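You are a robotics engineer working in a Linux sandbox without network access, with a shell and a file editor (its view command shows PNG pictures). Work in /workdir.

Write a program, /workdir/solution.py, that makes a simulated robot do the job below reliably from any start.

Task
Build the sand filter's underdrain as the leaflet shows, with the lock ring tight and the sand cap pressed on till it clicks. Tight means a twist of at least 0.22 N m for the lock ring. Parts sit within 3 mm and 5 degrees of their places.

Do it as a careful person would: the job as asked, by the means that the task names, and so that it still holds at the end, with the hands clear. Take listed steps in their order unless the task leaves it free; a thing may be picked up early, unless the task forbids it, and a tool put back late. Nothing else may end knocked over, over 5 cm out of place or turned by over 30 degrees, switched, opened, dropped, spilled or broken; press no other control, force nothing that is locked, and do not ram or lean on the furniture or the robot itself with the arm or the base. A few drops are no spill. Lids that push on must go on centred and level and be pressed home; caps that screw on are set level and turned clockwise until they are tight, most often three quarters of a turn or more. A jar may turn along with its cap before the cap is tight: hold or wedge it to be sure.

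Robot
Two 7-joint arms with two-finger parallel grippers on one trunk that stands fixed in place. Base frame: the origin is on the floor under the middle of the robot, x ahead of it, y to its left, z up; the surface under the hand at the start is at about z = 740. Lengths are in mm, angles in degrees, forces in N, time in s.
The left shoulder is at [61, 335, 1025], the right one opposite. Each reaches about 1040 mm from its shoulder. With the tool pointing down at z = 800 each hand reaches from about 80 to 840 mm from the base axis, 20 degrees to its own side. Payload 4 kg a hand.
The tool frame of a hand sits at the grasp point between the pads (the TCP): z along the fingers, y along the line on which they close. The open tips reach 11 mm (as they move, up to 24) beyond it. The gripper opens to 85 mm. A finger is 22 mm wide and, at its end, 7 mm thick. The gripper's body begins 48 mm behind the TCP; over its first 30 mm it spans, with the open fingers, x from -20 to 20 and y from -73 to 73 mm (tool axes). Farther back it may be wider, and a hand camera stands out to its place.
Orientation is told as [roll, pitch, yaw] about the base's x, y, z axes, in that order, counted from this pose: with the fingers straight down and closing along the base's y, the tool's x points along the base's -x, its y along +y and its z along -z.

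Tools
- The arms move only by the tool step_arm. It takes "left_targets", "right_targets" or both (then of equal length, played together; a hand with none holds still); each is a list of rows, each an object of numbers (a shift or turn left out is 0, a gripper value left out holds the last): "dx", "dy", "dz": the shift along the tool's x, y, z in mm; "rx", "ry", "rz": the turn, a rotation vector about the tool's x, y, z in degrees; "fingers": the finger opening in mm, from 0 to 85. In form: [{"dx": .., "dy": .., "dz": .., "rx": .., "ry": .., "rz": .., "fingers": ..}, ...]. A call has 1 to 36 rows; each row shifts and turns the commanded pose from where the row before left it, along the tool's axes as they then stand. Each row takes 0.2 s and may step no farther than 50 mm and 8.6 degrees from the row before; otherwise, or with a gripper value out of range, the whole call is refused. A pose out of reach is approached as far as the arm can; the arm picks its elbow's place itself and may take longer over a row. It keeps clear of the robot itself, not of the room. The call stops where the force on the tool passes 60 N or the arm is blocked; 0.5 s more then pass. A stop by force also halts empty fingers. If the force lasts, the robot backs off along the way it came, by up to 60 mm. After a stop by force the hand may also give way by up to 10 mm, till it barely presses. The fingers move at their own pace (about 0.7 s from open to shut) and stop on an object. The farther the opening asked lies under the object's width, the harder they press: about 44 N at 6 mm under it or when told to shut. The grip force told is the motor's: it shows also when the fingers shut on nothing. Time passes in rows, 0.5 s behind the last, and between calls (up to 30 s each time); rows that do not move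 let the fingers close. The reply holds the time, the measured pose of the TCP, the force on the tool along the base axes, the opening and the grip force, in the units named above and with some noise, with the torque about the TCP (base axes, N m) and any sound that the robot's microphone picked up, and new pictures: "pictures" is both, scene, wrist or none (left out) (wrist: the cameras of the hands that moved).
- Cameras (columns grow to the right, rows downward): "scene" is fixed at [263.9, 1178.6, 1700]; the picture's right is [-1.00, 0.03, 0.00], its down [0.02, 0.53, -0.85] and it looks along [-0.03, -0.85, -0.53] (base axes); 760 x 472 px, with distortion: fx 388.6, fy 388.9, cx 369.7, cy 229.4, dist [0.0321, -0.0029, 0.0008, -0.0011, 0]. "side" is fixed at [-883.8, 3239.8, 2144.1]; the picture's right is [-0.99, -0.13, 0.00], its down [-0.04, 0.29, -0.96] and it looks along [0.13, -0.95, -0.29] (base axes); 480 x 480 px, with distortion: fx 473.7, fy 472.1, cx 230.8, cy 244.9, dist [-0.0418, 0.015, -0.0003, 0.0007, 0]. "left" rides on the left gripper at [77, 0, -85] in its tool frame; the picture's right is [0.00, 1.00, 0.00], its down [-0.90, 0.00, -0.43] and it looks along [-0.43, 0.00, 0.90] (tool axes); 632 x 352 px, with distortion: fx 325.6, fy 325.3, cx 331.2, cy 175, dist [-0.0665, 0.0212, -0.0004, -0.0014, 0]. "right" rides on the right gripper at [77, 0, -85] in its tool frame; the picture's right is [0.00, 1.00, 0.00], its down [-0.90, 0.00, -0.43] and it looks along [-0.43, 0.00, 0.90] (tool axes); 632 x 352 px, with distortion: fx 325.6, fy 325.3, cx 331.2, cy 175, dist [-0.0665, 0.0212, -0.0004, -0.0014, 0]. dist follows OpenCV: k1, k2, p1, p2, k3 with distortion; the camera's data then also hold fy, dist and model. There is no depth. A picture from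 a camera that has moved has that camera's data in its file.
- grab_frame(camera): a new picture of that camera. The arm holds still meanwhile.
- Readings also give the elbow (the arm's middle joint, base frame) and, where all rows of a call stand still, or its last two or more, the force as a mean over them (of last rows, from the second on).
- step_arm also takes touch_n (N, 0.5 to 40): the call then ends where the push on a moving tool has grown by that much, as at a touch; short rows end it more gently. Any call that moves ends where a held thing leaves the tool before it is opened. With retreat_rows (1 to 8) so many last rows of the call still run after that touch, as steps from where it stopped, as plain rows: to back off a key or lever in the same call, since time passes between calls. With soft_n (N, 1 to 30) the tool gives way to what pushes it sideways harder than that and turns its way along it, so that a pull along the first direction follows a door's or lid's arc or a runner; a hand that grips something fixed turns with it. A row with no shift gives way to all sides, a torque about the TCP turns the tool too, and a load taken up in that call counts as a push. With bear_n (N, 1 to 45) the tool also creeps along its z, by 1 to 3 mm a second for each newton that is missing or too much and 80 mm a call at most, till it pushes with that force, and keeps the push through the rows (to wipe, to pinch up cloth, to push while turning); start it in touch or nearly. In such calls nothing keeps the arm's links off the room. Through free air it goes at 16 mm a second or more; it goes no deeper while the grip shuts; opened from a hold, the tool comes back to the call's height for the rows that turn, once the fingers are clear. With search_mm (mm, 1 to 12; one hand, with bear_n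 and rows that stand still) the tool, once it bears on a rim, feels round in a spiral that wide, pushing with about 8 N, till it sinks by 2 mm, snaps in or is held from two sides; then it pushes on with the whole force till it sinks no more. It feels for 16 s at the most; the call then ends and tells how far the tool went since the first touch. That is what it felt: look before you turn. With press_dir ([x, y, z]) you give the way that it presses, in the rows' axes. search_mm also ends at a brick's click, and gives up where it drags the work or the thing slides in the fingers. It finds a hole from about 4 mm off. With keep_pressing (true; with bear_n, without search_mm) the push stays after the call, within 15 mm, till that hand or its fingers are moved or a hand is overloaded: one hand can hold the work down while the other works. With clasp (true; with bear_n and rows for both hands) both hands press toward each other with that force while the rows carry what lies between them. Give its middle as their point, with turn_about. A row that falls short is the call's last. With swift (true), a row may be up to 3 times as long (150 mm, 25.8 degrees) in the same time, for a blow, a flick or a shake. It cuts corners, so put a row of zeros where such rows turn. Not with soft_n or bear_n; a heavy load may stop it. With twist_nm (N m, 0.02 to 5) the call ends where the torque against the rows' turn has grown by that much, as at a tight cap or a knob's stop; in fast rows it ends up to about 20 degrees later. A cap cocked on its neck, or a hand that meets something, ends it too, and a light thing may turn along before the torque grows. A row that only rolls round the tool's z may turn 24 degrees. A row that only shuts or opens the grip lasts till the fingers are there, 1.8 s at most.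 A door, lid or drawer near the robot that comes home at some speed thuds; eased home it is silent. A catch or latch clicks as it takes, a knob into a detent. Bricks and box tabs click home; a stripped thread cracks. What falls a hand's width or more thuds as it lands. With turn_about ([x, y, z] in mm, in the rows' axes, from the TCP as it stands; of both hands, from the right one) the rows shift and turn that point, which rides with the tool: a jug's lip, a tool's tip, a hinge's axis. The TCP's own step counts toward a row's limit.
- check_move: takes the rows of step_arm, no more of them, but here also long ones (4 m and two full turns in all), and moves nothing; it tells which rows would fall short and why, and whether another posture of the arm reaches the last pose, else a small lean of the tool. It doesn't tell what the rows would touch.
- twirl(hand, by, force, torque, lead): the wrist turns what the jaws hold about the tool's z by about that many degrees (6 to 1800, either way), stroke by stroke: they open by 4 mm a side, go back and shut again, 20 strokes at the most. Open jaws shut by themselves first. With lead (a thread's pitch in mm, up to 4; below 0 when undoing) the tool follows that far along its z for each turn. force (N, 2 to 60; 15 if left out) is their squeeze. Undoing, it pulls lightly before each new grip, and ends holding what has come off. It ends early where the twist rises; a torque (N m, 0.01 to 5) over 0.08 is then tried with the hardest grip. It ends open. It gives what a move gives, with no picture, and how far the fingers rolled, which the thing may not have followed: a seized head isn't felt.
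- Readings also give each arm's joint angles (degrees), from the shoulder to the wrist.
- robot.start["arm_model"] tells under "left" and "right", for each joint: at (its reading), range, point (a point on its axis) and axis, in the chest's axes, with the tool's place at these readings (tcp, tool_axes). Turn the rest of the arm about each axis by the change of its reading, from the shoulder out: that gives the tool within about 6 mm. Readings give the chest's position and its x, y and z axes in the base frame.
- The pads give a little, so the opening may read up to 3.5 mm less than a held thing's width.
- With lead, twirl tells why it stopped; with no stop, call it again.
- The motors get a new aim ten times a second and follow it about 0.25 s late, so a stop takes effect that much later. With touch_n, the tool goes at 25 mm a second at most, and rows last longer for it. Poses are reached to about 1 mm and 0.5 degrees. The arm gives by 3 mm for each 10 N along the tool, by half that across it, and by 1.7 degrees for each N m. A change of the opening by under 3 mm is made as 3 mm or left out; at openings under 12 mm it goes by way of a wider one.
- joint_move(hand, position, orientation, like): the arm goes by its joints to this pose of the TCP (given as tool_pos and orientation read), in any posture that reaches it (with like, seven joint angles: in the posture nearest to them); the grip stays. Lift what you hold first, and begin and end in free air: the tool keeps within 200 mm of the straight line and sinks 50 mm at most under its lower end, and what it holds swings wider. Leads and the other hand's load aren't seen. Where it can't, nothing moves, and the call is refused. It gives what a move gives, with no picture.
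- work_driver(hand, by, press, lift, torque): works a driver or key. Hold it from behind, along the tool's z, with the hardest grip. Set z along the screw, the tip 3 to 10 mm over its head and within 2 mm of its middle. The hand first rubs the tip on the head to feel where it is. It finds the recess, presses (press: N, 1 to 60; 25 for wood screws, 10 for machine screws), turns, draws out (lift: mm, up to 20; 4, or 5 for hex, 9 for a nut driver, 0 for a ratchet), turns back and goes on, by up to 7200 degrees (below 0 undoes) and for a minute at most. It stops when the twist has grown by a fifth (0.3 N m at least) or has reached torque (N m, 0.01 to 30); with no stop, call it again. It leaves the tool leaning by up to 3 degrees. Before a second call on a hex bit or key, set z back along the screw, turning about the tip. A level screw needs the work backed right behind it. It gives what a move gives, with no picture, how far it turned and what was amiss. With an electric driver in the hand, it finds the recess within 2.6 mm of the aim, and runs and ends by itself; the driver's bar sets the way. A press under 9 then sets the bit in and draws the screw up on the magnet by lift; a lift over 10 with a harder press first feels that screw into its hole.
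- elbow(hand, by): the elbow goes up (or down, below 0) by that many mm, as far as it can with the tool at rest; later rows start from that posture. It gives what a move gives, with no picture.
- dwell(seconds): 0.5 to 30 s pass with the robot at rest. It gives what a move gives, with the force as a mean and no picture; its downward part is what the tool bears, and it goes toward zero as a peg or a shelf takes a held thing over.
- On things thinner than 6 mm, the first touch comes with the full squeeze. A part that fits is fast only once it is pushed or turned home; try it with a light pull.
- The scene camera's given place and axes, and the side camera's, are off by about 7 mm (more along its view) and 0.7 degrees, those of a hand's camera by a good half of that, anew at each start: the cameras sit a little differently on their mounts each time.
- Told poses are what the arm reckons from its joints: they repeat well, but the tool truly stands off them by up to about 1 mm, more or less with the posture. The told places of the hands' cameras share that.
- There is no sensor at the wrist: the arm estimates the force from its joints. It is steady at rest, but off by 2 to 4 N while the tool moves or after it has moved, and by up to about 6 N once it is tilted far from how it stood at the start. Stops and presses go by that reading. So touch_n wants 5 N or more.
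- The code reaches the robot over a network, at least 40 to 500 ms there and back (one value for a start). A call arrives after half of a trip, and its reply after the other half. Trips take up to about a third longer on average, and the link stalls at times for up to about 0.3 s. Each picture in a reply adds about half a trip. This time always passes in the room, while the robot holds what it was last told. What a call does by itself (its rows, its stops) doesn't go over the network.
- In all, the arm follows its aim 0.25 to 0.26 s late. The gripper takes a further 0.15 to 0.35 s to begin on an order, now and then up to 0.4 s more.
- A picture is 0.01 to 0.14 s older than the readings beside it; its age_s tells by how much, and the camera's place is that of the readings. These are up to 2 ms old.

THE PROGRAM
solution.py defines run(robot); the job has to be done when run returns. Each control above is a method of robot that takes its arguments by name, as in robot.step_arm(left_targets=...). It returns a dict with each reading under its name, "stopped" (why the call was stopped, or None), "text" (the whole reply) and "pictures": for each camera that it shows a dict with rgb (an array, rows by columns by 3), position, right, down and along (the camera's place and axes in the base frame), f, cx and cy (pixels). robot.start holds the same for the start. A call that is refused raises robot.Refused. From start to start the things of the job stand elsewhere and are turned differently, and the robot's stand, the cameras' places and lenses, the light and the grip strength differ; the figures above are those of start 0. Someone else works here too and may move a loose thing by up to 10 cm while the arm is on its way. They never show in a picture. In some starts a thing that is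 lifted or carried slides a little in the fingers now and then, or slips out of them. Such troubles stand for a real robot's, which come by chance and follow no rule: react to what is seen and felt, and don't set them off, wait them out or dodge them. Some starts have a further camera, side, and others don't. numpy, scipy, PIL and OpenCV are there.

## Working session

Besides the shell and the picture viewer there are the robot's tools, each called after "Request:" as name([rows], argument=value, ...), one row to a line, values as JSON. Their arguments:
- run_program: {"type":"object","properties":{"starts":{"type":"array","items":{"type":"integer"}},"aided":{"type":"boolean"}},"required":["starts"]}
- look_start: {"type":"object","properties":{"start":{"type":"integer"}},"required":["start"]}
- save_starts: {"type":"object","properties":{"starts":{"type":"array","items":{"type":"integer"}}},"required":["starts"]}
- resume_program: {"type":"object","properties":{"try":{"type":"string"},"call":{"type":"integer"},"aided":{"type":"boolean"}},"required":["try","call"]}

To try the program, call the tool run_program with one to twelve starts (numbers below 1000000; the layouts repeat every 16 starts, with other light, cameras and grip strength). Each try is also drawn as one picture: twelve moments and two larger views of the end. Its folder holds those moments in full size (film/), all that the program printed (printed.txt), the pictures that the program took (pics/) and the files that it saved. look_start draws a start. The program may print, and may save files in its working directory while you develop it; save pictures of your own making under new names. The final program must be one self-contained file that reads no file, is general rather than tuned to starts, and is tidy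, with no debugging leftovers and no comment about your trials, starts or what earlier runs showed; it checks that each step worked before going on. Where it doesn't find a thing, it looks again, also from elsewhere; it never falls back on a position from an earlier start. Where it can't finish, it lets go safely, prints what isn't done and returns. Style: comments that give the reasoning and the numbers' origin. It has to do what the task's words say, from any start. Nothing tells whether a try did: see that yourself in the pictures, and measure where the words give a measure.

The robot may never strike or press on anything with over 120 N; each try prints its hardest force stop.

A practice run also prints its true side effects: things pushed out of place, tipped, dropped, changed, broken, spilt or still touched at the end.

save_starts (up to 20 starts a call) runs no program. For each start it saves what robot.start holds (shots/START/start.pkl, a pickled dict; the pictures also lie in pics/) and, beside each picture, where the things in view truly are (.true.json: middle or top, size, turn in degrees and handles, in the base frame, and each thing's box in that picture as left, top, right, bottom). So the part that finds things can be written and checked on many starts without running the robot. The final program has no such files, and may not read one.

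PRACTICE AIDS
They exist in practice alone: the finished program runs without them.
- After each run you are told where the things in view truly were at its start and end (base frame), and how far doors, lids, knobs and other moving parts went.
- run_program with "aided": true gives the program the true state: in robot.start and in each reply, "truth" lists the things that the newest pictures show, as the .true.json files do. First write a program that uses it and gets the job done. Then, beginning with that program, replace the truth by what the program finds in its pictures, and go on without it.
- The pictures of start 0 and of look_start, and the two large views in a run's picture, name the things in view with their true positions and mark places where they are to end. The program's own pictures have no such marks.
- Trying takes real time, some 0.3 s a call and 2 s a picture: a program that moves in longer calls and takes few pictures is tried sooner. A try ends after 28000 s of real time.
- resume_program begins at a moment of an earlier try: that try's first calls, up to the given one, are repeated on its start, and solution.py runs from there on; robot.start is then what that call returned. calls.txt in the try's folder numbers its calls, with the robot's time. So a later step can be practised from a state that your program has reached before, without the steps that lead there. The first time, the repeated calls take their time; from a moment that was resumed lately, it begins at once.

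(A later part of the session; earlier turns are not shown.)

```bash
cd /workdir; cat src/65_grasps.py src/70_hands.py; cat dev/debug.py dev/m_a.py dev/m_b.py dev/build.sh dev/resume.sh dev/lg.sh dev/ed.py dev/lib.py dev/mont.py
```

```text
# ---------------------------------------------------------------------------
# Where the fingers can take a thing.
# ---------------------------------------------------------------------------

Grasp = namedtuple("Grasp", "cost arm tool opening")
LEANS = (0, 8, -8, 16, -16, 24, -24, 32, -32)


def standing_grasps(thing):
    """Tool poses round a thing that stands, each with its lean."""
    kind = thing.kind
    for pitch in LEANS:
        for yaw in range(0, 360, 15):
            axes = tool_axes(yaw, pitch)
            # A leaning pad hangs lowest at one corner, so it meets the thing 5 mm from that corner.
            tip = (-6 * np.sign(round(axes[2, 0], 3)) * (not kind.aside), kind.aside, tip_reach(kind.width - 3))
            point = carry(thing.pose, Z * kind.tips) + Z * (11 - abs(tip[0])) * abs(axes[2, 0])
            yield abs(pitch), pose(point - axes @ tip, axes)


def lying_grasps(thing, table):
    """Tool poses across a thing that lies. The only one without a lean has the camera over the end at z = 0."""
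    width = thing.kind.width
    corners = np.array([(x, side * (w / 2 + 7), tip_reach(w)) for x in (-11, 11) for side in (-1, 1) for w in (width, width + 16)])
    for reverse in (0, 180):
        for pitch in LEANS:
            for roll in (0, 7, -7, 14, -14):
                axes = tool_axes(heading(thing.axis) + reverse, pitch, roll)
                # The tips pass the axis by 11 mm if that keeps them 2 mm over the table, and by 4 at the least.
                tool = pose(thing.middle - axes[:, 2] * (tip_reach(width) - 11), axes)
                short = max(table + 2 - carry(tool, corners)[:, 2].min(), 0) / -axes[2, 2]
                if short < 7:
                    yield np.hypot(pitch, roll) + reverse / 180, backed(tool, short)


def grasps(thing, table):
    return standing_grasps(thing) if thing.tilt < 20 else lying_grasps(thing, table)


def viewpoint(tool):
    """Back from a grasp and to the side, so that the thing shows near the picture's middle."""
    return tool @ pose((-20, 0, -70))


# ---------------------------------------------------------------------------
# Moving about, finding things, picking them up and setting them down.
# ---------------------------------------------------------------------------

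class Hands:
    """Both arms, of which one works at a time."""

    def __init__(self, robot):
        self.robot = robot
        self.arms = self.left, self.right = Arm(robot, "left"), Arm(robot, "right")
        self.world = World()
        self.working = None

    def other(self, arm):
        return self.left if arm is self.right else self.right

    def travel(self, arm, target, fingers=None, but=()):
        """Take the hand to a pose by the lowest way that clears everything."""
        other = self.other(arm)
        points = np.vstack([self.world.obstacles(but=(arm.held, *but)), carry(other.tool, box_cloud(hand_boxes(other.opening)))])
        opening = max(arm.opening, fingers or 0)
        # Things are known to a few mm, so 20 is ample; near its ends a way can't be clearer than they are.
        wanted = min(20, *(clearance(arm, p, opening, points) - 1 for p in (arm.aim, target)))
        for other_way in (False, True):
            best = (-1, None)
            for height in np.arange(min(arm.aim[2, 3], target[2, 3]), max(1130, arm.aim[2, 3] + 1), 25):
                route = arm.route(target, height, other_way)
                halves = [blend(a, b, 0.5) for a, b in zip([arm.aim] + route, route)]
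                gap = min(clearance(arm, p, opening, points) for p in route + halves)
                if gap > best[0]:
                    best = gap, route
                if gap >= wanted:
                    break
            stop = arm.follow(best[1] + [target], fingers)
            if stop:
                raise Setback("%s hand: %s" % (arm.side, stop))
            if arm.is_at(target, 5, 3):
                return
            arm.raise_elbow()
        raise Setback("the %s hand can't get there" % arm.side)

    def park(self, arm):
        """Out of the other arm's way and above the leaflet's height."""
        place = pose((330, arm.sign * 520, self.world.table + 330), arm.aim[:3, :3])
        if norm(arm.aim[:3, 3] - place[:3, 3]) > 10:
            yaw = lean_and_yaw(arm.aim[:3, :3])[1]
            turned = [pose(place[:3, 3], tool_axes(yaw + d)) for d in (0, 30, -30, 60, -60)]
            self.travel(arm, next(p for p in turned if abs(arm.twist(p)) < 155))
            arm.raise_elbow()

    def overview(self, arm):
        """Pictures of this arm's half of the table, from higher than anything on it."""
        pictures = []
        for x, y, pitch in ((500, 60, -8), (300, 130, 6), (330, 420, 6), (540, 400, -10), (400, 250, -3)):
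            place = pose((x, arm.sign * y, self.world.table + 360), tool_axes(0 if y < 200 else arm.sign * 40, pitch))
            self.travel(arm, place, fingers=85)
            pictures.append(arm.look())
        return pictures

    def survey(self):
        pictures = {}
        self.park(self.right)
        for arm in self.arms:
            pictures[arm] = self.overview(arm)
            self.park(arm)
        everything = pictures[self.left] + pictures[self.right]
        self.world.map_table(everything)
        self.world.map_leaflet(everything)
        for picture in everything:
            self.world.observe(picture)
        return pictures

    def calibrate(self, arm, pictures):
        """Look at a cluster of parts from all round, leaning both ways, and solve for the camera's mount."""
        parts = [t.middle for t in self.world.others(None) if t.kind in PARTS and t.kind is not PIPE]
        points = self.world.obstacles()
        spots = [np.array([x, arm.sign * y, self.world.table]) for x in range(420, 621, 40) for y in range(60, 341, 40)]
        spots.sort(key=lambda s: -sum(np.exp(-(norm(p - s) / 150) ** 2) for p in parts))
        for spot in spots[:12:4]:
            for twist, pitch in ((140, 0), (85, -28), (30, 20), (-30, -25), (-85, 20), (-140, -5)):
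                yaw = heading(spot - arm.shoulder) + 180 - twist
                for distance in range(130, 331, 25):
                    view = backed(pose(spot, tool_axes(yaw, pitch)), distance)
                    if arm.reaches(view) and clearance(arm, view, 85, points) >= 35:
                        self.travel(arm, view, fingers=85)
                        pictures.append(arm.look())
                        break
            if self.world.calibrate(arm, pictures):
                return self.park(arm)
        raise Setback("the %s camera's mount couldn't be measured" % arm.side)

    def prepare(self):
        pictures = self.survey()
        for arm in self.arms:
            self.calibrate(arm, pictures[arm])
        everything = pictures[self.left][:5] + pictures[self.right][:5]
        self.world.border = None
        self.world.map_table(everything)
        self.world.map_leaflet(everything)
        for arm in self.arms:
            for picture in pictures[arm]:
                self.world.observe(picture)

    def use(self, arm):
        if self.working not in (None, arm):
            self.park(self.working)
        self.working = arm
        self.world.set_table(arm.table)
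        return arm

    def look(self, arm):
        picture = arm.look()
        self.world.observe(picture, skip=[arm.held])
        return picture

    def best_grasp(self, thing, arms=None, max_lean=90):
        """The most upright grasp that is in reach and clear of the other things, or None."""
        points = self.world.obstacles(but=[thing])
        points = points[np.linalg.norm(points[:, :2] - thing.middle[:2], axis=1) < 330]
        best = None
        for lean, tool in grasps(thing, self.world.table):
            for arm in (arms or self.arms) if lean <= max_lean else ():
                twist = abs(arm.twist(tool))
                if twist > 160 or not (arm.reaches(tool) and arm.reaches(viewpoint(tool))):
                    continue
                cost = 2 * lean + 0.02 * twist + 0.2 * max(twist - 120, 0) + 6 * (arm is not self.working)
                for play in (16, 8):            # how much wider than the thing the fingers come down
                    if best is None or cost < best.cost:
                        opening = thing.kind.width + play
                        gap = min(clearance(arm, p, opening, points) for p in (tool, backed(tool, 35), viewpoint(tool)))
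                        total = cost + (16 - play) + 3 * max(12 - gap, 0)
                        if gap > 2 and (best is None or total < best.cost):
                            best = Grasp(total, arm, tool, opening)
        return best

    def pick(self, thing, grasp):
        arm, kind = self.use(grasp.arm), thing.kind
        planned, relative = thing.pose, inverse(thing.pose) @ grasp.tool
        log('PICK', kind.name, thing.middle, arm.side, 'cost', grasp.cost, 'rpy', np.round(to_rpy(grasp.tool[:3, :3])), 'twist', arm.twist(grasp.tool)) #D
        self.travel(arm, viewpoint(grasp.tool), fingers=grasp.opening)
        arm.raise_elbow()
        self.look(arm)
        change = inverse(planned) @ thing.pose
        if thing.doubt or norm(change[:3, 3]) > 10 or norm(turn_vector(change[:3, :3])) > 10:
            raise Setback("the %s isn't where it was" % kind.name)
        tool = thing.pose @ relative
        if arm.follow(straight(arm.aim, backed(tool, 45)) + straight(backed(tool, 45), tool, 15), touch_n=8):
            raise Setback("the fingers met something on their way round the %s" % kind.name)
        if not arm.is_at(tool, 1.0, 1.0):
            arm.settle(tool, 0.8)
        # It may have been moved while the hand came down. This slanting view is less exact than
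        # the one from above, so it serves as the reference for later views of the held thing.
        fit = refine([arm.look()], kind, thing.pose, (4, 2, 4, 0.3, 6, 2), arm.tool[:3, :3], self.world.others(thing))
        log('   at grasp', fit.support, fit.share, 'shift', (carry(fit.pose, kind.middle) - thing.middle) @ arm.tool[:3, :3], turn_vector(fit.pose[:3, :3] @ thing.pose[:3, :3].T) @ arm.tool[:3, :3], 'in tool', (inverse(arm.tool) @ thing.pose)[:3, 3], 'q', arm.joints) #D
        if fit.support < 0.55 or norm(carry(fit.pose, kind.middle) - thing.middle) > 4:
            raise Setback("the %s isn't between the fingers" % kind.name)
        arm.bias = inverse(arm.tool) @ fit.pose @ inverse(thing.pose) @ arm.tool
        arm.set_fingers(kind.width - 11)
        log('   closed', arm.opening, arm.reply[arm.side + '_finger_force'], arm.force) #D
        if not kind.width - 6 < arm.opening < kind.width + 2:
            raise Setback("the fingers didn't close on the %s" % kind.name)
        arm.hold(thing, thing.pose)
        self.expect(arm.nudge(Z * 25))
        return arm

    @staticmethod
    def expect(stop):
        if stop:
            raise Setback(stop)

    def check_grip(self, arm, picture):
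        """See how the held thing sits now. Between flat pads it can only slide, or turn about the closing line."""
        thing, axes = arm.held, arm.tool[:3, :3]
        pinch = arm.tool @ pose(Z * (tip_reach(arm.opening) - 8))

        def fit_from(*motion):
            start = moved(arm.tool @ arm.bias @ arm.grip, pinch, np.array(motion))
            fit = refine([picture], thing.kind, start, (4, 1, 4, 0.3, 6, 0.3), axes)
            return fit._replace(pose=arm.tool @ inverse(arm.tool @ arm.bias) @ fit.pose)

        fit = fit_from(0, 0, 0, 0, 0, 0)
        if fit.support < 0.9:
            tried = [fit_from(0, 0, slide, 0, swivel, 0) for slide in (0, 3, 6, 10) for swivel in (0, -6, 6, -14, 14)]
            fit = max(tried, key=lambda f: f.support - 0.002 * norm(f.pose[:3, 3] - thing.pose[:3, 3]))
        d = inverse(arm.tool) @ fit.pose @ inverse(arm.grip) #D
        log('   grip', arm.grip[:3, 3], 'free', fit.support, fit.share, (carry(fit.pose, thing.kind.middle) - thing.middle) @ axes, turn_vector(d[:3, :3]), arm.opening) #D
        if fit.support < 0.5:
            raise Setback("the %s isn't in the fingers as it was taken" % thing.kind.name)
        arm.hold(thing, fit.pose)

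    def lower(self, arm, depth, touch=7):
        """Go down until the load is taken or depth is passed. Returns how far the tool got."""
        start = arm.tool[2, 3]
        stop = arm.nudge(-Z * depth, step=4, touch_n=touch)
        if stop and "changed by as much" not in stop:
            raise Setback(stop)
        return start - arm.tool[2, 3]

    def let_go(self, arm):
        thing, arm.held = arm.held, None
        arm.set_fingers(thing.kind.width + (7 if thing.kind.aside else 14))
        self.expect(arm.follow(straight(arm.aim, backed(arm.aim, 45), 15)
                               + straight(backed(arm.aim, 45), arm.within_reach(viewpoint(arm.aim)))))

    def set_down(self, arm, at):
        thing = arm.held
        self.travel(arm, shifted(at, Z * 25) @ inverse(arm.grip))
        self.check_grip(arm, self.look(arm))
        if thing_clearance(thing.kind, at, self.world.obstacles(but=[thing])) < 4:
            raise Setback("the place for the %s is taken" % thing.kind.name)
        got = self.lower(arm, 30)
        log('   set down', got, thing.pose[:3, 3], 'wanted', at[:3, 3]) #D
        thing.pose = shifted(thing.pose, Z * (at[2, 3] - thing.pose[2, 3]))
        self.let_go(arm)
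        self.look(arm)

    def search(self):
        """Look for what is missing: first round where it was last seen, then over the whole table."""
        for thing in [t for t in self.world.things if t.doubt]:
            arm = self.use(min(self.arms, key=lambda a: abs(norm((thing.middle - a.shoulder)[:2]) - 450) + 150 * (a is not self.working)))
            toward = heading(thing.middle - arm.shoulder)
            for twist, pitch in ((100, 0), (-100, 0), (0, -15)):
                if thing.doubt:
                    axes = tool_axes(toward + 180 - twist, pitch)
                    place = np.append(thing.middle[:2], self.world.table + 300) + 70 * axes[:, 0]
                    self.travel(arm, arm.within_reach(pose(place, axes)), fingers=85)
                    self.look(arm)
        for arm in self.arms:
            if self.world.missing():
                for picture in self.overview(self.use(arm)):
                    self.world.observe(picture)
        if self.world.missing():
            raise Setback("not found: " + ", ".join(kind.name for kind in self.world.missing()))


# ---- dev only: logging
import pickle as _pk, time as _tm
np.set_printoptions(precision=2,suppress=True,linewidth=170)
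_N=[0]; _JOB=[None]
_LOG=open('log.txt','w',buffering=1) if __name__!='solution' or True else None
def log(*a): print('[%.0f]'%max(x.reply['clock'] for x in _JOB[0].arms) if _JOB[0] else '',*[round(float(v),2) if isinstance(v,(float,np.floating)) else v for v in a],file=_LOG)
_look=Arm.look
def _look2(self):
    p=_look(self); _N[0]+=1; p.n=_N[0]
    w=_JOB[0].world
    d={k:v for k,v in p.data.items() if k!='rgb'}
    cv2.imwrite('p%03d.png'%p.n,np.asarray(p.data['rgb'])[:,:,::-1])
    _pk.dump(dict(data=d,tool=p.tool,opening=self.opening,mount=None if self.mount is GIVEN_MOUNT else self.mount,table=w.table,border=w.border,side=self.side,
        things=[(t.kind.name,t.pose,t.built_in,t.doubt,t is self.held) for t in w.things]),open('p%03d.pkl'%p.n,'wb'))
    log('  pic',p.n,self.side,self.tool[:3,3])
    return p
Arm.look=_look2
_follow=Arm.follow
def _follow2(self,poses,fingers=None,**o):
    r=_follow(self,poses,fingers,**o)
    known=('left','right','chest','clock','stopped in')
    extra=[l for l in self.reply['text'].split('\n') if not l.startswith(known) or 'short' in l]
    if r and 'changed by as much' not in r: extra.append(r)
    if extra: log('   follow',self.side,o,self.tool[:3,3],'F',self.force,'open',self.opening,' | '.join(extra)[:330])
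    return r
Arm.follow=_follow2
_call=Arm.call
def _call2(self,c,**a):
    r=_call(self,c,**a)
    log('   call',c,a,self.tool[:3,3],self.joints,'F',self.force,' | '.join(l for l in r['text'].split('\n') if not l.startswith(('left','right','chest','clock')))[:500]); return r
Arm.call=_call2
_init=Job.__init__
_C=[0]
class _Count:
    def __init__(s,r): s.r=r
    def __getattr__(s,k):
        v=getattr(s.r,k)
        if k in('start','Refused'): return v
        def f(*a,**b):
            _C[0]+=1; return v(*a,**b)
        return f
def _init2(self,robot): _init(self,_Count(robot)); _JOB[0]=self
Job.__init__=_init2
def dump_world(w):
    for t in w.things: log('    ',t.kind.name,t.middle,'tilt',angle_between(t.axis,Z),'yaw',heading(t.axis if t.kind is LATERAL else t.pose[:3,0]),'doubt',t.doubt)
def save_state(job,name):
    w=job.world; extra={k:v for k,v in job.__dict__.items() if k not in ('robot','arms','left','right','world','working')}
    _pk.dump(dict(table=w.table,border=w.border,things=[(t.kind.name,{k:v for k,v in t.__dict__.items() if k!='kind'}) for t in w.things],
      extra=extra,working=job.working and job.working.side,n=_N[0],arms=[(a.mount,getattr(a,'table',740),a.aim,(a.grip,a.bias),w.things.index(a.held) if a.held else None) for a in job.arms]),open(name+'.state','wb'))
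    log('STATE',name,'calls',_C[0])
def load_state(job,s):
    K={k.name:k for k in PARTS+(HOLDER,LEAFLET)}; w=job.world; w.table,w.border=s['table'],s['border']; w.things=[]
    for n,d in s['things']: t=Thing(K[n],None); t.__dict__.update(d); w.things.append(t)
    for a,(m,t,aim,g,h) in zip(job.arms,s['arms']): a.mount,a.table,a.aim,(a.grip,a.bias),a.held=m,t,aim,g if isinstance(g,tuple) else (g,np.eye(4)),None if h is None else w.things[h]
    job.__dict__.update(s['extra']); job.working=s['working'] and getattr(job,s['working']); _N[0]=s['n']
_TRUTH=[None]
class _Count:
    def __init__(s,r): s.r=r
    def __getattr__(s,k):
        v=getattr(s.r,k)
        if k in('start','Refused'): return v
        def f(*a,**b):
            _C[0]+=1; r=v(*a,**b)
            if r.get('truth'): _TRUTH[0]=r['truth']
            return r
        return f
def truth(*names):
    t=_TRUTH[0]
    if isinstance(t,dict): t=t.get('things',t)
    for x in t or ():
        if any(n in x['name'] for n in names): log('      TRUE',{k:v for k,v in x.items() if k not in('box','boxes')})
def txt(r): return ' | '.join(l for l in r['text'].split('\n') if not l.startswith(('chest','clock','left','right')))
def run(robot):
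    import traceback
    j=Job(robot)
    try:
        j.prepare(); dump_world(j.world); save_state(j,'prep')
        j.build((HUB,LATERAL)); save_state(j,'lat')
        j.build((COVER,SEAL)); save_state(j,'seal')
    except Exception: print(traceback.format_exc()[-900:]); log(traceback.format_exc())
def run(robot):
    import traceback
    j=RESUME(robot)
    try:
        for k in range(9):
            j.next_step(); save_state(j,'s%d'%k)
            if j.clicked: break
    except Exception: print(traceback.format_exc()[-900:]); log(traceback.format_exc())
#!/bin/bash
# build.sh [main file]  -> dev build with logging
cd /workdir; cat src/*.py dev/debug.py ${1:-/dev/null} > solution.py; python3 -c "import solution" && rm -f log.txt && wc -l solution.py
#!/bin/bash
# resume.sh runs/NNN_startS/name.state main.py : dev build whose RESUME(robot) gives the Job at that state
cd /workdir; python3 - "$1" > /tmp/res.py <<'PY'
import sys,base64,pickle
am=pickle.load(open('/workdir/shots/0/start.pkl','rb'))['arm_model']
print("import base64 as _b64\n_S=%r\n_AM=%r"%(base64.b64encode(open(sys.argv[1],'rb').read()),am))
print("def RESUME(robot):\n    robot.start.setdefault('arm_model',_AM); j=Job(robot); load_state(j,_pk.loads(_b64.b64decode(_S))); return j")
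PY
cat $2 >> /tmp/res.py; dev/build.sh /tmp/res.py
#!/bin/bash
# lg.sh NNN [width] : a run's log, shortened
cat /workdir/runs/$1*/log.txt | grep -v "settle" | sed "s/'size': [^]]*], //; s/'name': //; s/np.float64//g; s/array//g; s/the commanded pose is now the measured one//" | cut -c1-${2:-200}
def sub(f,a,b):
    f='/workdir/'+f; s=open(f).read(); assert s.count(a)==1,(f,s.count(a),a); open(f,'w').write(s.replace(a,b))
def between(f,a,b,new):
    "replace from the start of a up to (not including) b"
    f='/workdir/'+f; s=open(f).read(); assert s.count(a)==1,(f,s.count(a),a); i=s.index(a); j=s.index(b,i+1) if b else len(s); open(f,'w').write(s[:i]+new+s[j:])
import pickle,json,glob,time,sys,os
for _f in sorted(glob.glob('/workdir/src/*.py')): exec(compile(open(_f).read(),_f,'exec'))
np.set_printoptions(precision=2,suppress=True,linewidth=160)
PAL=np.array([(255,255,255),(200,150,170),(30,30,30),(0,0,255),(0,140,255),(0,230,230),(0,200,0),(255,60,0),(120,110,50),(90,0,90)],np.uint8)
def load(f): return pickle.load(open(f,'rb'))
def start_pic(s,h):
    st=load(f'/workdir/shots/{s}/start.pkl')
    return Picture(st['pictures'][h],pose(st[h+'_tool_pos'],from_rpy(*st[h+'_orientation'])),st[h+'_opening'],GIVEN_MOUNT)
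def overlay(p,items,sc=1,cls=False):
    im=PAL[p.classes] if cls else np.ascontiguousarray(p.data['rgb'][:,:,::-1])
    im=cv2.resize(im,None,fx=sc,fy=sc,interpolation=cv2.INTER_CUBIC)
    for k,at in items:
        e=p.edges(k,at,2)
        for q,o in zip(p.project(e.points),e.offset): cv2.circle(im,tuple(np.round((q+.5)*sc-.5).astype(int).tolist()),0 if sc<2 else 1,(0,255,255) if abs(o)<1 else (255,0,255),-1)
    return im
def grid(ims,cols,f='/tmp/a.png'):
    ims=list(ims)
    while len(ims)%cols: ims.append(ims[0]*0)
    cv2.imwrite(f,np.vstack([np.hstack(ims[i:i+cols]) for i in range(0,len(ims),cols)]))
def log(*a): pass
KINDS={k.name:k for k in PARTS+(HOLDER,LEAFLET)}
def rpic(run,n,mount=None):
    "picture n of a run, and the World as it stood before it"
    f='/workdir/runs/%s/p%03d'%(run,n); d=load(f+'.pkl'); data=dict(d['data'],rgb=cv2.imread(f+'.png')[:,:,::-1].copy())
    p=Picture(data,d['tool'],d['opening'],mount if mount is not None else GIVEN_MOUNT if d['mount'] is None else d['mount']); p.side=d['side']; p.n=n; p.opening=d['opening']; p.mount=d['mount']
    w=World(); w.table,w.border=d['table'],d['border']; w.held=None
    for n_,at,b,dd,h in d['things']:
        t=Thing(KINDS[n_],at); t.built_in,t.doubt=b,dd; w.things.append(t)
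        if h: w.held=t
    return p,w
def zoom(p,kind,at,sc=5,others=(),g=0.7,pad=8,centre=None,half=None,dots=True):
    px=p.project(carry(at,kind.mesh.points)); lo=px.min(0)-pad; hi=px.max(0)+pad
    if half: c=p.project(carry(at,[kind.middle if centre is None else centre]))[0]; lo,hi=c-half,c+half
    lo=np.floor(lo).astype(int); sz=(np.array([2*half]*2) if half else np.ceil(hi).astype(int)-lo)
    im=np.ascontiguousarray(p.data['rgb'][:,:,::-1]); im=cut(im,lo,sz[::-1]); im=(255*(im/255.)**g).astype(np.uint8)
    im=cv2.resize(im,None,fx=sc,fy=sc,interpolation=cv2.INTER_CUBIC)
    e=p.edges(kind,at,2,others)
    if dots:
        for q,o,w_,c in zip(p.project(e.points),e.offset,e.weight,e.contour): cv2.circle(im,tuple(np.round((q-lo+.5)*sc-.5).astype(int).tolist()),1,((0,255,255) if c else (0,255,0)) if abs(o)<1 and w_>.3 else (255,0,255),-1)
    return im
import sys,cv2,numpy as np
# mont.py out cols scale x0,y0,x1,y1 files...
out,cols,sc,box=sys.argv[1],int(sys.argv[2]),float(sys.argv[3]),sys.argv[4]
ims=[]
for f in sys.argv[5:]:
    i=cv2.imread(f)
    if box!='-':
        x0,y0,x1,y1=map(int,box.split(',')); i=i[y0:y1,x0:x1]
    import os
    g=float(os.environ.get('G',1)); i=(255*(i/255.)**g).astype(np.uint8)
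    i=cv2.resize(i,None,fx=sc,fy=sc,interpolation=cv2.INTER_CUBIC if sc>1 else cv2.INTER_AREA)
    if ims and i.shape!=ims[0].shape: i=cv2.resize(i,ims[0].shape[1::-1])
    cv2.putText(i,f.split('/')[-1][:-4],(3,13),0,0.45,(0,255,255),1); ims.append(i)
while len(ims)%cols: ims.append(ims[0]*0)
cv2.imwrite(out,np.vstack([np.hstack(ims[i:i+cols]) for i in range(0,len(ims),cols)]))
```

```bash
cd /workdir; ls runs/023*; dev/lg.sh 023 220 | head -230
```

```text
calls.txt
film
film.png
log.txt
p082.pkl
p082.png
p083.pkl
p083.png
p084.pkl
p084.png
p085.pkl
p085.png
p086.pkl
p086.png
p087.pkl
p087.png
p088.pkl
p088.png
p089.pkl
p089.png
p090.pkl
p090.png
p091.pkl
p091.png
p092.pkl
p092.png
p093.pkl
p093.png
p094.pkl
p094.png
p095.pkl
p095.png
p096.pkl
p096.png
p097.pkl
p097.png
p098.pkl
p098.png
p099.pkl
p099.png
p100.pkl
p100.png
p101.pkl
p101.png
p102.pkl
p102.png
p103.pkl
p103.png
p104.pkl
p104.png
p105.pkl
p105.png
p106.pkl
p106.png
p107.pkl
p107.png
p108.pkl
p108.png
pics
printed.txt
s0.state
s1.state
s2.state
s3.state
s4.state
s5.state
s6.state
s7.state
solution.py
[478] PICK sealing ring [ 378.84 -361.99  744.18] right cost 6.03 rpy [  0.  -0. 180.] twist -1.37
[484]   pic 82 right [ 358.  -342.5  837.6]
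[489]   pic 83 right [ 379.7 -340.8  767.2]
[489]    at grasp 0.96 0.77 shift [-0.36  0.12  1.31] [-0.02 -1.26 -0.  ] in tool [ 0.22 18.71 26.8 ] q [-6.9, 33.3, -6.4, 130.0, 12.2, 17.2, -10.0]
[491]    closed 10.1 24.7 [-0.8  0.6  2.2]
[496]   pic 84 right [476.   74.5 855.3]
[496]    grip [ 0.19 19.1  26.7 ] free 0.98 0.6 [-0.28 -0.15  0.36] [-0.02 -0.18  0.  ] 10.1
[496]    refit hub cover 0.85 0.78 [520.32  88.52 764.84] moved [-0.31 -0.21  0.  ] -0.0
[496]    refit spigot's mouth 1.0 1.0 [520.8   88.39 740.59] moved [-0.29  0.18  0.  ] -0.0
[507]   pic 85 right [493.   88.4 898.1]
[507]    seated 0.94 0.67 [ 0.31 -0.6  36.37] 2.14
[507]       TRUE {'filter hub', 'centre': [521.0, 89.0, 772.0], 'yaw': -97.0, 'tilt': 0, 'foot_top_z': [740.0, 804.0]}
[507]       TRUE {'sealing ring', 'centre': [522.0, 88.0, 782.0], 'yaw': 83.0, 'tilt': 0, 'foot_top_z': [778.0, 786.0]}
[507] STATE s0 calls 20
[507] PICK lock ring [ 592.34 -118.28  748.43] right cost 0.14 rpy [   0.   -0. -165.] twist 7.2
[510]   pic 86 right [ 573.7 -124.3  833.9]
[515]   pic 87 right [ 593.4 -117.8  763.5]
[515]    at grasp 0.91 1.0 shift [-0.39 -0.76  1.96] [-0.03 -1.09 -0.  ] in tool [ 0.01  0.33 23.07] q [15.2, 53.8, -11.8, 77.5, 12.3, 49.9, -15.0]
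[517]    closed 55.2 24.7 [ 0.3 -1.   1. ]
[524]   pic 88 right [566.4  88.6 848.2]
[524]    grip [-0.22  0.   23.57] free 0.97 0.81 [ 0.02  0.35 -0.26] [-0.01  0.02  0.  ] 55.2
[524]    refit hub cover 0.87 0.51 [520.09  88.72 764.84] moved [0.06 0.02 0.  ] -0.0
[524]    refit spigot's mouth 1.0 1.0 [520.68  88.29 740.59] moved [-0.18 -0.12  0.  ] -0.0
[530]    lowered [ 0.3   0.58 -8.6 ] height 55.56 seat 46 [0.9 0.2 1. ]
[537]   pic 89 right [509.5  70.9 886.3]
[537]    seated 0.96 0.83 [-0.31 -0.16 52.88] 1.09
[537]       TRUE {'filter hub', 'centre': [521.0, 88.0, 772.0], 'yaw': -101.0, 'tilt': 0, 'foot_top_z': [740.0, 804.0]}
[537]       TRUE {'lock ring', 'centre': [521.0, 88.0, 802.0], 'yaw': -52.0, 'tilt': 0, 'foot_top_z': [794.0, 810.0]}
[537] STATE s1 calls 38
[542]   pic 90 right [541.3  88.3 888.5]
[542]    refit lock ring 0.97 0.83 [520.54  87.34 795.1 ] moved [-0.18 -0.61  0.  ] -0.0
[542]    laterals 3 33.8 [([4.9, 6.4]), ([5.5, 6.5]), ([3.8, 5.1])]
[547] WEDGE -6.03 [-23.54 117.87  32.35] [-29.517032055179897, -5.620489359647884, 1.481750573043884] -121.1
[567]    stroke 293.3 293.3 293.2 None 52.22 [520.9  86.8 815.6]
[582]    stroke 240.3 240.3 240.8 None 50.21 [520.8  86.6 811.8]
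[597]    stroke 242.6 242.6 242.8 None 48.19 [521.4  86.9 811.5]
[624]    follow right {'twist_nm': 0.25} [520.1  86.9 809.7] F [ 0.6 -1.7  1.5] open 55.9 stopped in row 25 (right hand): the torque grew by the amount asked; 
[624]    stroke 243.4 118.54 207.5 stopped in row 25 (right hand): the torque grew by the amount asked;  46.46 [520.1  86.9 809.7]
[625]    twist 0.05 0.17
[626]    twist 0.16 0.32
[627]    twist 0.26 0.42
[628]    twist 0.31 0.41
[629]    twist 0.32 0.44
[630]    twist 0.31 0.47
[631]    twist 0.29 0.48
[632]    twist 0.31 0.47
[633]    twist 0.32 0.44
[634]    twist 0.31 0.41
[635]    twist 0.27 0.41
[636]    twist 0.22 0.42
[637]    twist 0.23 0.41
[638]    twist 0.16 0.29
[639]    twist 0.05 0.27
[640]    twist 0.06 0.22
[641]    twist 0.03 0.22
[642]    twist 0.11 0.4
[643]    twist 0.19 0.5
[644]    twist 0.26 0.56
[654]    follow right {'twist_nm': 0.25} [520.   87.1 809.8] F [0.7 1.5 2.4] open 55.7 stopped in row 3 (right hand): the torque grew by the amount asked; 
[654]    stroke 247.7 0.0 1.8 stopped in row 3 (right hand): the torque grew by the amount asked;  46.44 [520.   87.1 809.8]
[655]    twist 0.11 0.19
[656]    twist 0.25 0.42
[657]    twist 0.35 0.51
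[658]    twist 0.41 0.58
[671]   pic 91 right [538.1  78.6 880.1]
[671]    refit lock ring 0.92 0.84 [516.32  88.8  786.43] moved [-3.88  1.5   0.  ] 0.0
[671]    laterals 4 53.92 [([2.1, 2.4]), ([2.1, 2.3]), ([1.8, 2.3]), ([1.9, 2.4])]
[671]       TRUE {'filter hub', 'centre': [517.0, 89.0, 772.0], 'yaw': -125.0, 'tilt': 0, 'foot_top_z': [740.0, 804.0]}
[671]       TRUE {'slotted lateral', 'centre': [449.0, 137.0, 754.0], 'yaw': 146.0, 'tilt': 0, 'foot_top_z': [740.0, 768.0]}
[671]       TRUE {'slotted lateral', 'centre': [503.0, 172.0, 754.0], 'yaw': 101.0, 'tilt': 0, 'foot_top_z': [740.0, 768.0]}
[671]       TRUE {'slotted lateral', 'centre': [469.0, 21.0, 754.0], 'yaw': -124.0, 'tilt': 0, 'foot_top_z': [740.0, 768.0]}
[671]       TRUE {'slotted lateral', 'centre': [532.0, 7.0, 754.0], 'yaw': -79.0, 'tilt': 0, 'foot_top_z': [740.0, 768.0]}
[671]       TRUE {'slotted lateral', 'centre': [586.0, 41.0, 754.0], 'yaw': -34.0, 'tilt': 0, 'foot_top_z': [740.0, 768.0]}
[671]       TRUE {'slotted lateral', 'centre': [600.0, 104.0, 754.0], 'yaw': 11.0, 'tilt': 0, 'foot_top_z': [740.0, 768.0]}
[671]       TRUE {'slotted lateral', 'centre': [565.0, 158.0, 754.0], 'yaw': 56.0, 'tilt': 0, 'foot_top_z': [740.0, 768.0]}
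[671]       TRUE {'slotted lateral', 'centre': [435.0, 75.0, 754.0], 'yaw': -169.0, 'tilt': 0, 'foot_top_z': [740.0, 768.0]}
[671]       TRUE {'lock ring', 'centre': [517.0, 89.0, 794.0], 'yaw': 32.0, 'tilt': 0, 'foot_top_z': [786.0, 802.0]}
[671] STATE s2 calls 106
[671] PICK standpipe [ 484.4  -453.82  827.93] right cost 0.01 rpy [  0.  -0. 165.] twist -0.62
[677]   pic 92 right [ 464.2 -448.8  966.6]
[682]   pic 93 right [ 486.4 -455.4  896.9]
[682]    at grasp 0.79 1.0 shift [-0.11 -0.4  -0.05] [-0.17 -0.31  0.  ] in tool [ -0.38  -0.54 156.47] q [-30.8, 29.6, -21.1, 99.2, 13.0, 53.6, -10.7]
[684]    closed 24.7 24.2 [ 0.4 -1.3  1.3]
[690]   pic 94 right [487.   66.  984.9]
[690]    grip [  1.05   0.   156.56] free 0.82 0.68 [-0.14 -0.43  2.1 ] [ 0.18 -0.34 -0.  ] 24.7
[690]    refit lock ring 0.98 0.85 [516.33  88.45 786.43] moved [ 0.01 -0.34  0.  ] 0.0
[698]    lowered [ -1.52  -0.84 -32.54] height 31.63 seat 4 [0.7 0.2 1.5]
[701]   pic 95 right [ 499.    74.3 1000.2]
[701]    seated 0.75 0.83 [-0.84  0.93 36.  ] 0.49
[701]       TRUE {'filter hub', 'centre': [516.0, 90.0, 772.0], 'yaw': -126.0, 'tilt': 0, 'foot_top_z': [740.0, 804.0]}
[701]       TRUE {'standpipe', 'centre': [516.0, 90.0, 861.0], 'yaw': 157.0, 'tilt': 0, 'foot_top_z': [774.0, 949.0]}
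[701] STATE s3 calls 123
[701] PICK diffuser basket [ 600.   -261.74  756.43] right cost 0.14 rpy [   0.   -0. -165.] twist -7.24
[704]   pic 96 right [ 580.7 -266.8  846.7]
[709]   pic 97 right [ 600.8 -262.5  776.3]
[709]    at grasp 0.85 1.0 shift [ 0.13 -0.27  1.43] [-0.05 -0.93  0.  ] in tool [-0.44 -0.16 35.87] q [-6.4, 51.9, -24.0, 83.6, 24.6, 50.1, -10.4]
[711]    closed 57.6 25.3 [-1.1 -0.6  2.2]
[715]   pic 98 right [ 485.4   54.7 1004.5]
[715]    grip [-0.69  0.   36.77] free 0.94 0.8 [-0.13 -0.07 -0.34] [-0.02 -0.14  0.  ] 57.1
[715]    pipe 0.9 0.94 [-0.67  1.5  31.46] [ -0.9   -0.62 175.  ]
[724]    lowered [ -0.7   -0.34 -57.4 ] height 149.23 seat 120 [1.1 0.2 1.3]
[727]   pic 99 right [501.9  74.7 995.3]
[727]    seated 0.84 0.91 [ -1.63   0.39 147.68] 2.67
[727]       TRUE {'filter hub', 'centre': [516.0, 90.0, 772.0], 'yaw': -126.0, 'tilt': 0, 'foot_top_z': [740.0, 804.0]}
[727]       TRUE {'diffuser basket', 'centre': [516.0, 91.0, 905.0], 'yaw': 131.0, 'tilt': 0, 'foot_top_z': [889.0, 921.0]}
[727] STATE s4 calls 139
[727] PICK diffuser shield [ 306.2  -124.88  746.43] right cost 0.09 rpy [   0.   -0. -135.] twist -4.42
[731]   pic 100 right [ 292.9 -139.9  839.8]
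[735]   pic 101 right [ 305.9 -124.4  769. ]
[735]    at grasp 0.85 0.87 shift [-0.86 -0.28  2.31] [-0.01 -1.56 -0.  ] in tool [ 0.65 -0.25 28.56] q [23.9, 35.1, -21.4, 129.2, 35.2, 21.5, -29.7]
[737]    closed 35.3 24.5 [0.8 0.  2.1]
[741]   pic 102 right [485.1  51.9 998.4]
[741]    grip [ 0.65  0.   28.66] free 0.86 0.68 [ 0.06 -0.06 -0.19] [-0.    0.19 -0.  ] 35.3
[741]    pipe 0.96 0.68 [-0.42  0.75 31.46] [ -0.83  -0.02 175.  ]
[749]    lowered [ -0.76  -0.35 -25.42] height 181.2 seat 152 [0.5 0.9 2.3]
[752]   pic 103 right [ 501.7   74.3 1019.9]
[752]    seated 0.81 0.77 [ -1.3    0.88 179.57] 2.17
[752]       TRUE {'filter hub', 'centre': [516.0, 90.0, 772.0], 'yaw': -126.0, 'tilt': 0, 'foot_top_z': [740.0, 804.0]}
[752]       TRUE {'diffuser shield', 'centre': [516.0, 90.0, 927.0], 'yaw': 98.0, 'tilt': 0, 'foot_top_z': [921.0, 933.0]}
[752] STATE s5 calls 155
[752] PICK sand cap [ 462.44 -201.84  751.83] right cost 0.07 rpy [   0.   -0. -165.] twist 3.37
[756]   pic 104 right [ 442.8 -207.5  838. ]
[762]   pic 105 right [ 462.7 -200.2  767.2]
[762]    at grasp 0.98 1.0 shift [-0.36 -0.29  1.35] [-0.01  0.82  0.  ] in tool [-0.57  0.31 26.77] q [5.2, 41.3, -18.4, 110.3, 23.3, 32.1, -24.3]
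[764]    closed 32.9 23.4 [-0.6  0.6  1.5]
[768]   pic 106 right [489.8  67.5 995.9]
[768]    grip [-0.55  0.   26.77] free 0.98 0.57 [-0.34 -0.07  0.62] [ 0.   -0.39 -0.  ] 32.9
[768]    pipe 0.96 0.37 [-0.57  1.02 31.46] [ -0.97  -0.06 175.  ]
[774]    lowered [-0.49 -0.03 -8.66] height 197.96 seat 165 [-1.   1.1  1.4]
[777]   pic 107 right [ 499.    76.5 1034.1]
[777]    seated 0.99 1.0 [ -1.19   1.05 197.21] 0.63
[777]       TRUE {'filter hub', 'centre': [516.0, 90.0, 772.0], 'yaw': -126.0, 'tilt': 0, 'foot_top_z': [740.0, 804.0]}
[777]       TRUE {'sand cap', 'centre': [516.0, 90.0, 950.0], 'yaw': -34.0, 'tilt': 0, 'foot_top_z': [938.0, 961.0]}
[777] STATE s6 calls 172
[785]    press 15 219.88 [-1.3 -0.2 14.2] []
[787]    follow right {'bear_n': 25} [516.1  91.3 983.7] F [-0.6 -0.5 25.4] open 0.0 heard: snap
[787]    press 25 218.88 [-0.6 -0.5 25.4] ['heard: snap']
[789]    press 35 218.88 [-2.1 -0.7 34.5] ['heard: snap']
[792]    press 45 218.88 [-1.9 -2.7 44.2] ['heard: snap']
[793]   pic 108 right [ 500.6   76.7 1019.7]
[793]       TRUE {'filter hub', 'centre': [517.0, 90.0, 772.0], 'yaw': -126.0, 'tilt': 0, 'foot_top_z': [740.0, 804.0]}
[793]       TRUE {'hub cover', 'centre': [516.0, 90.0, 771.0], 'yaw': 178.0, 'tilt': 0, 'foot_top_z': [764.0, 778.0]}
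[793]       TRUE {'standpipe', 'centre': [516.0, 90.0, 862.0], 'yaw': 157.0, 'tilt': 0, 'foot_top_z': [774.0, 949.0]}
[793]       TRUE {'diffuser basket', 'centre': [517.0, 90.0, 905.0], 'yaw': 131.0, 'tilt': 0, 'foot_top_z': [889.0, 921.0]}
[793]       TRUE {'diffuser shield', 'centre': [517.0, 90.0, 927.0], 'yaw': 99.0, 'tilt': 0, 'foot_top_z': [921.0, 933.0]}
[793]       TRUE {'sand cap', 'centre': [516.0, 89.0, 949.0], 'yaw': -33.0, 'tilt': 0, 'foot_top_z': [937.0, 960.0]}
[793] STATE s7 calls 181
```

View /workdir/runs/023_start3/film.png

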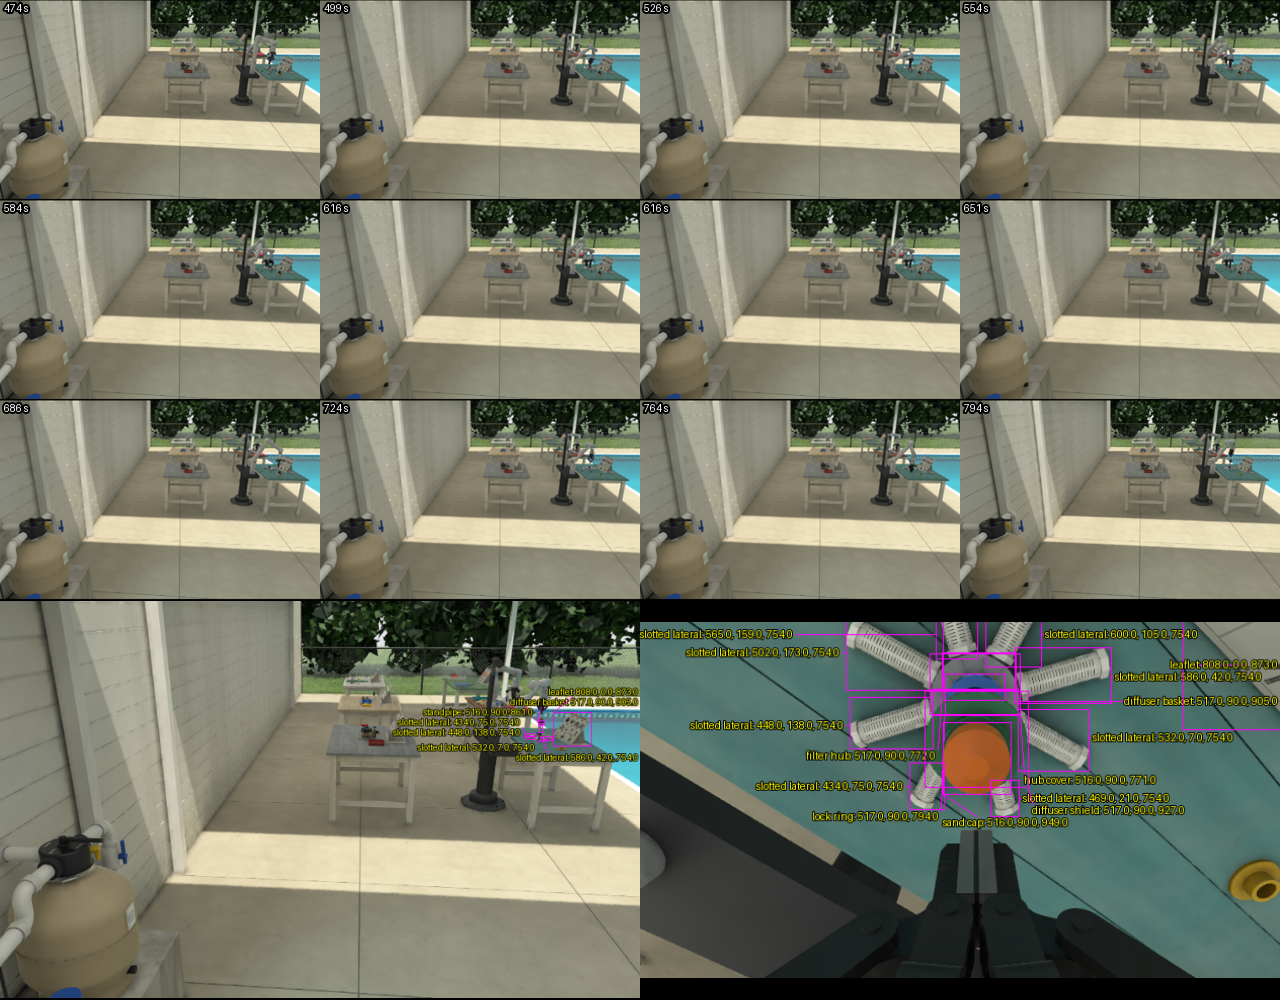

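```bash
cd /workdir; cat runs/023_start3/printed.txt; ls runs/023_start3/film; python3 dev/mont.py /tmp/a.png 2 1 - runs/023_start3/p090.png runs/023_start3/p091.png runs/023_start3/p095.png runs/023_start3/p099.png runs/023_start3/p103.png runs/023_start3/p108.png; nproc; free -g
```

```text
00_474s.png
01_499s.png
02_526s.png
03_554s.png
04_584s.png
05_616s.png
06_616s.png
07_651s.png
08_686s.png
09_724s.png
10_764s.png
11_794s.png
2
               total        used        free      shared  buff/cache   available
Mem:               3           0           3           0           0           3
Swap:              0           0           0
```

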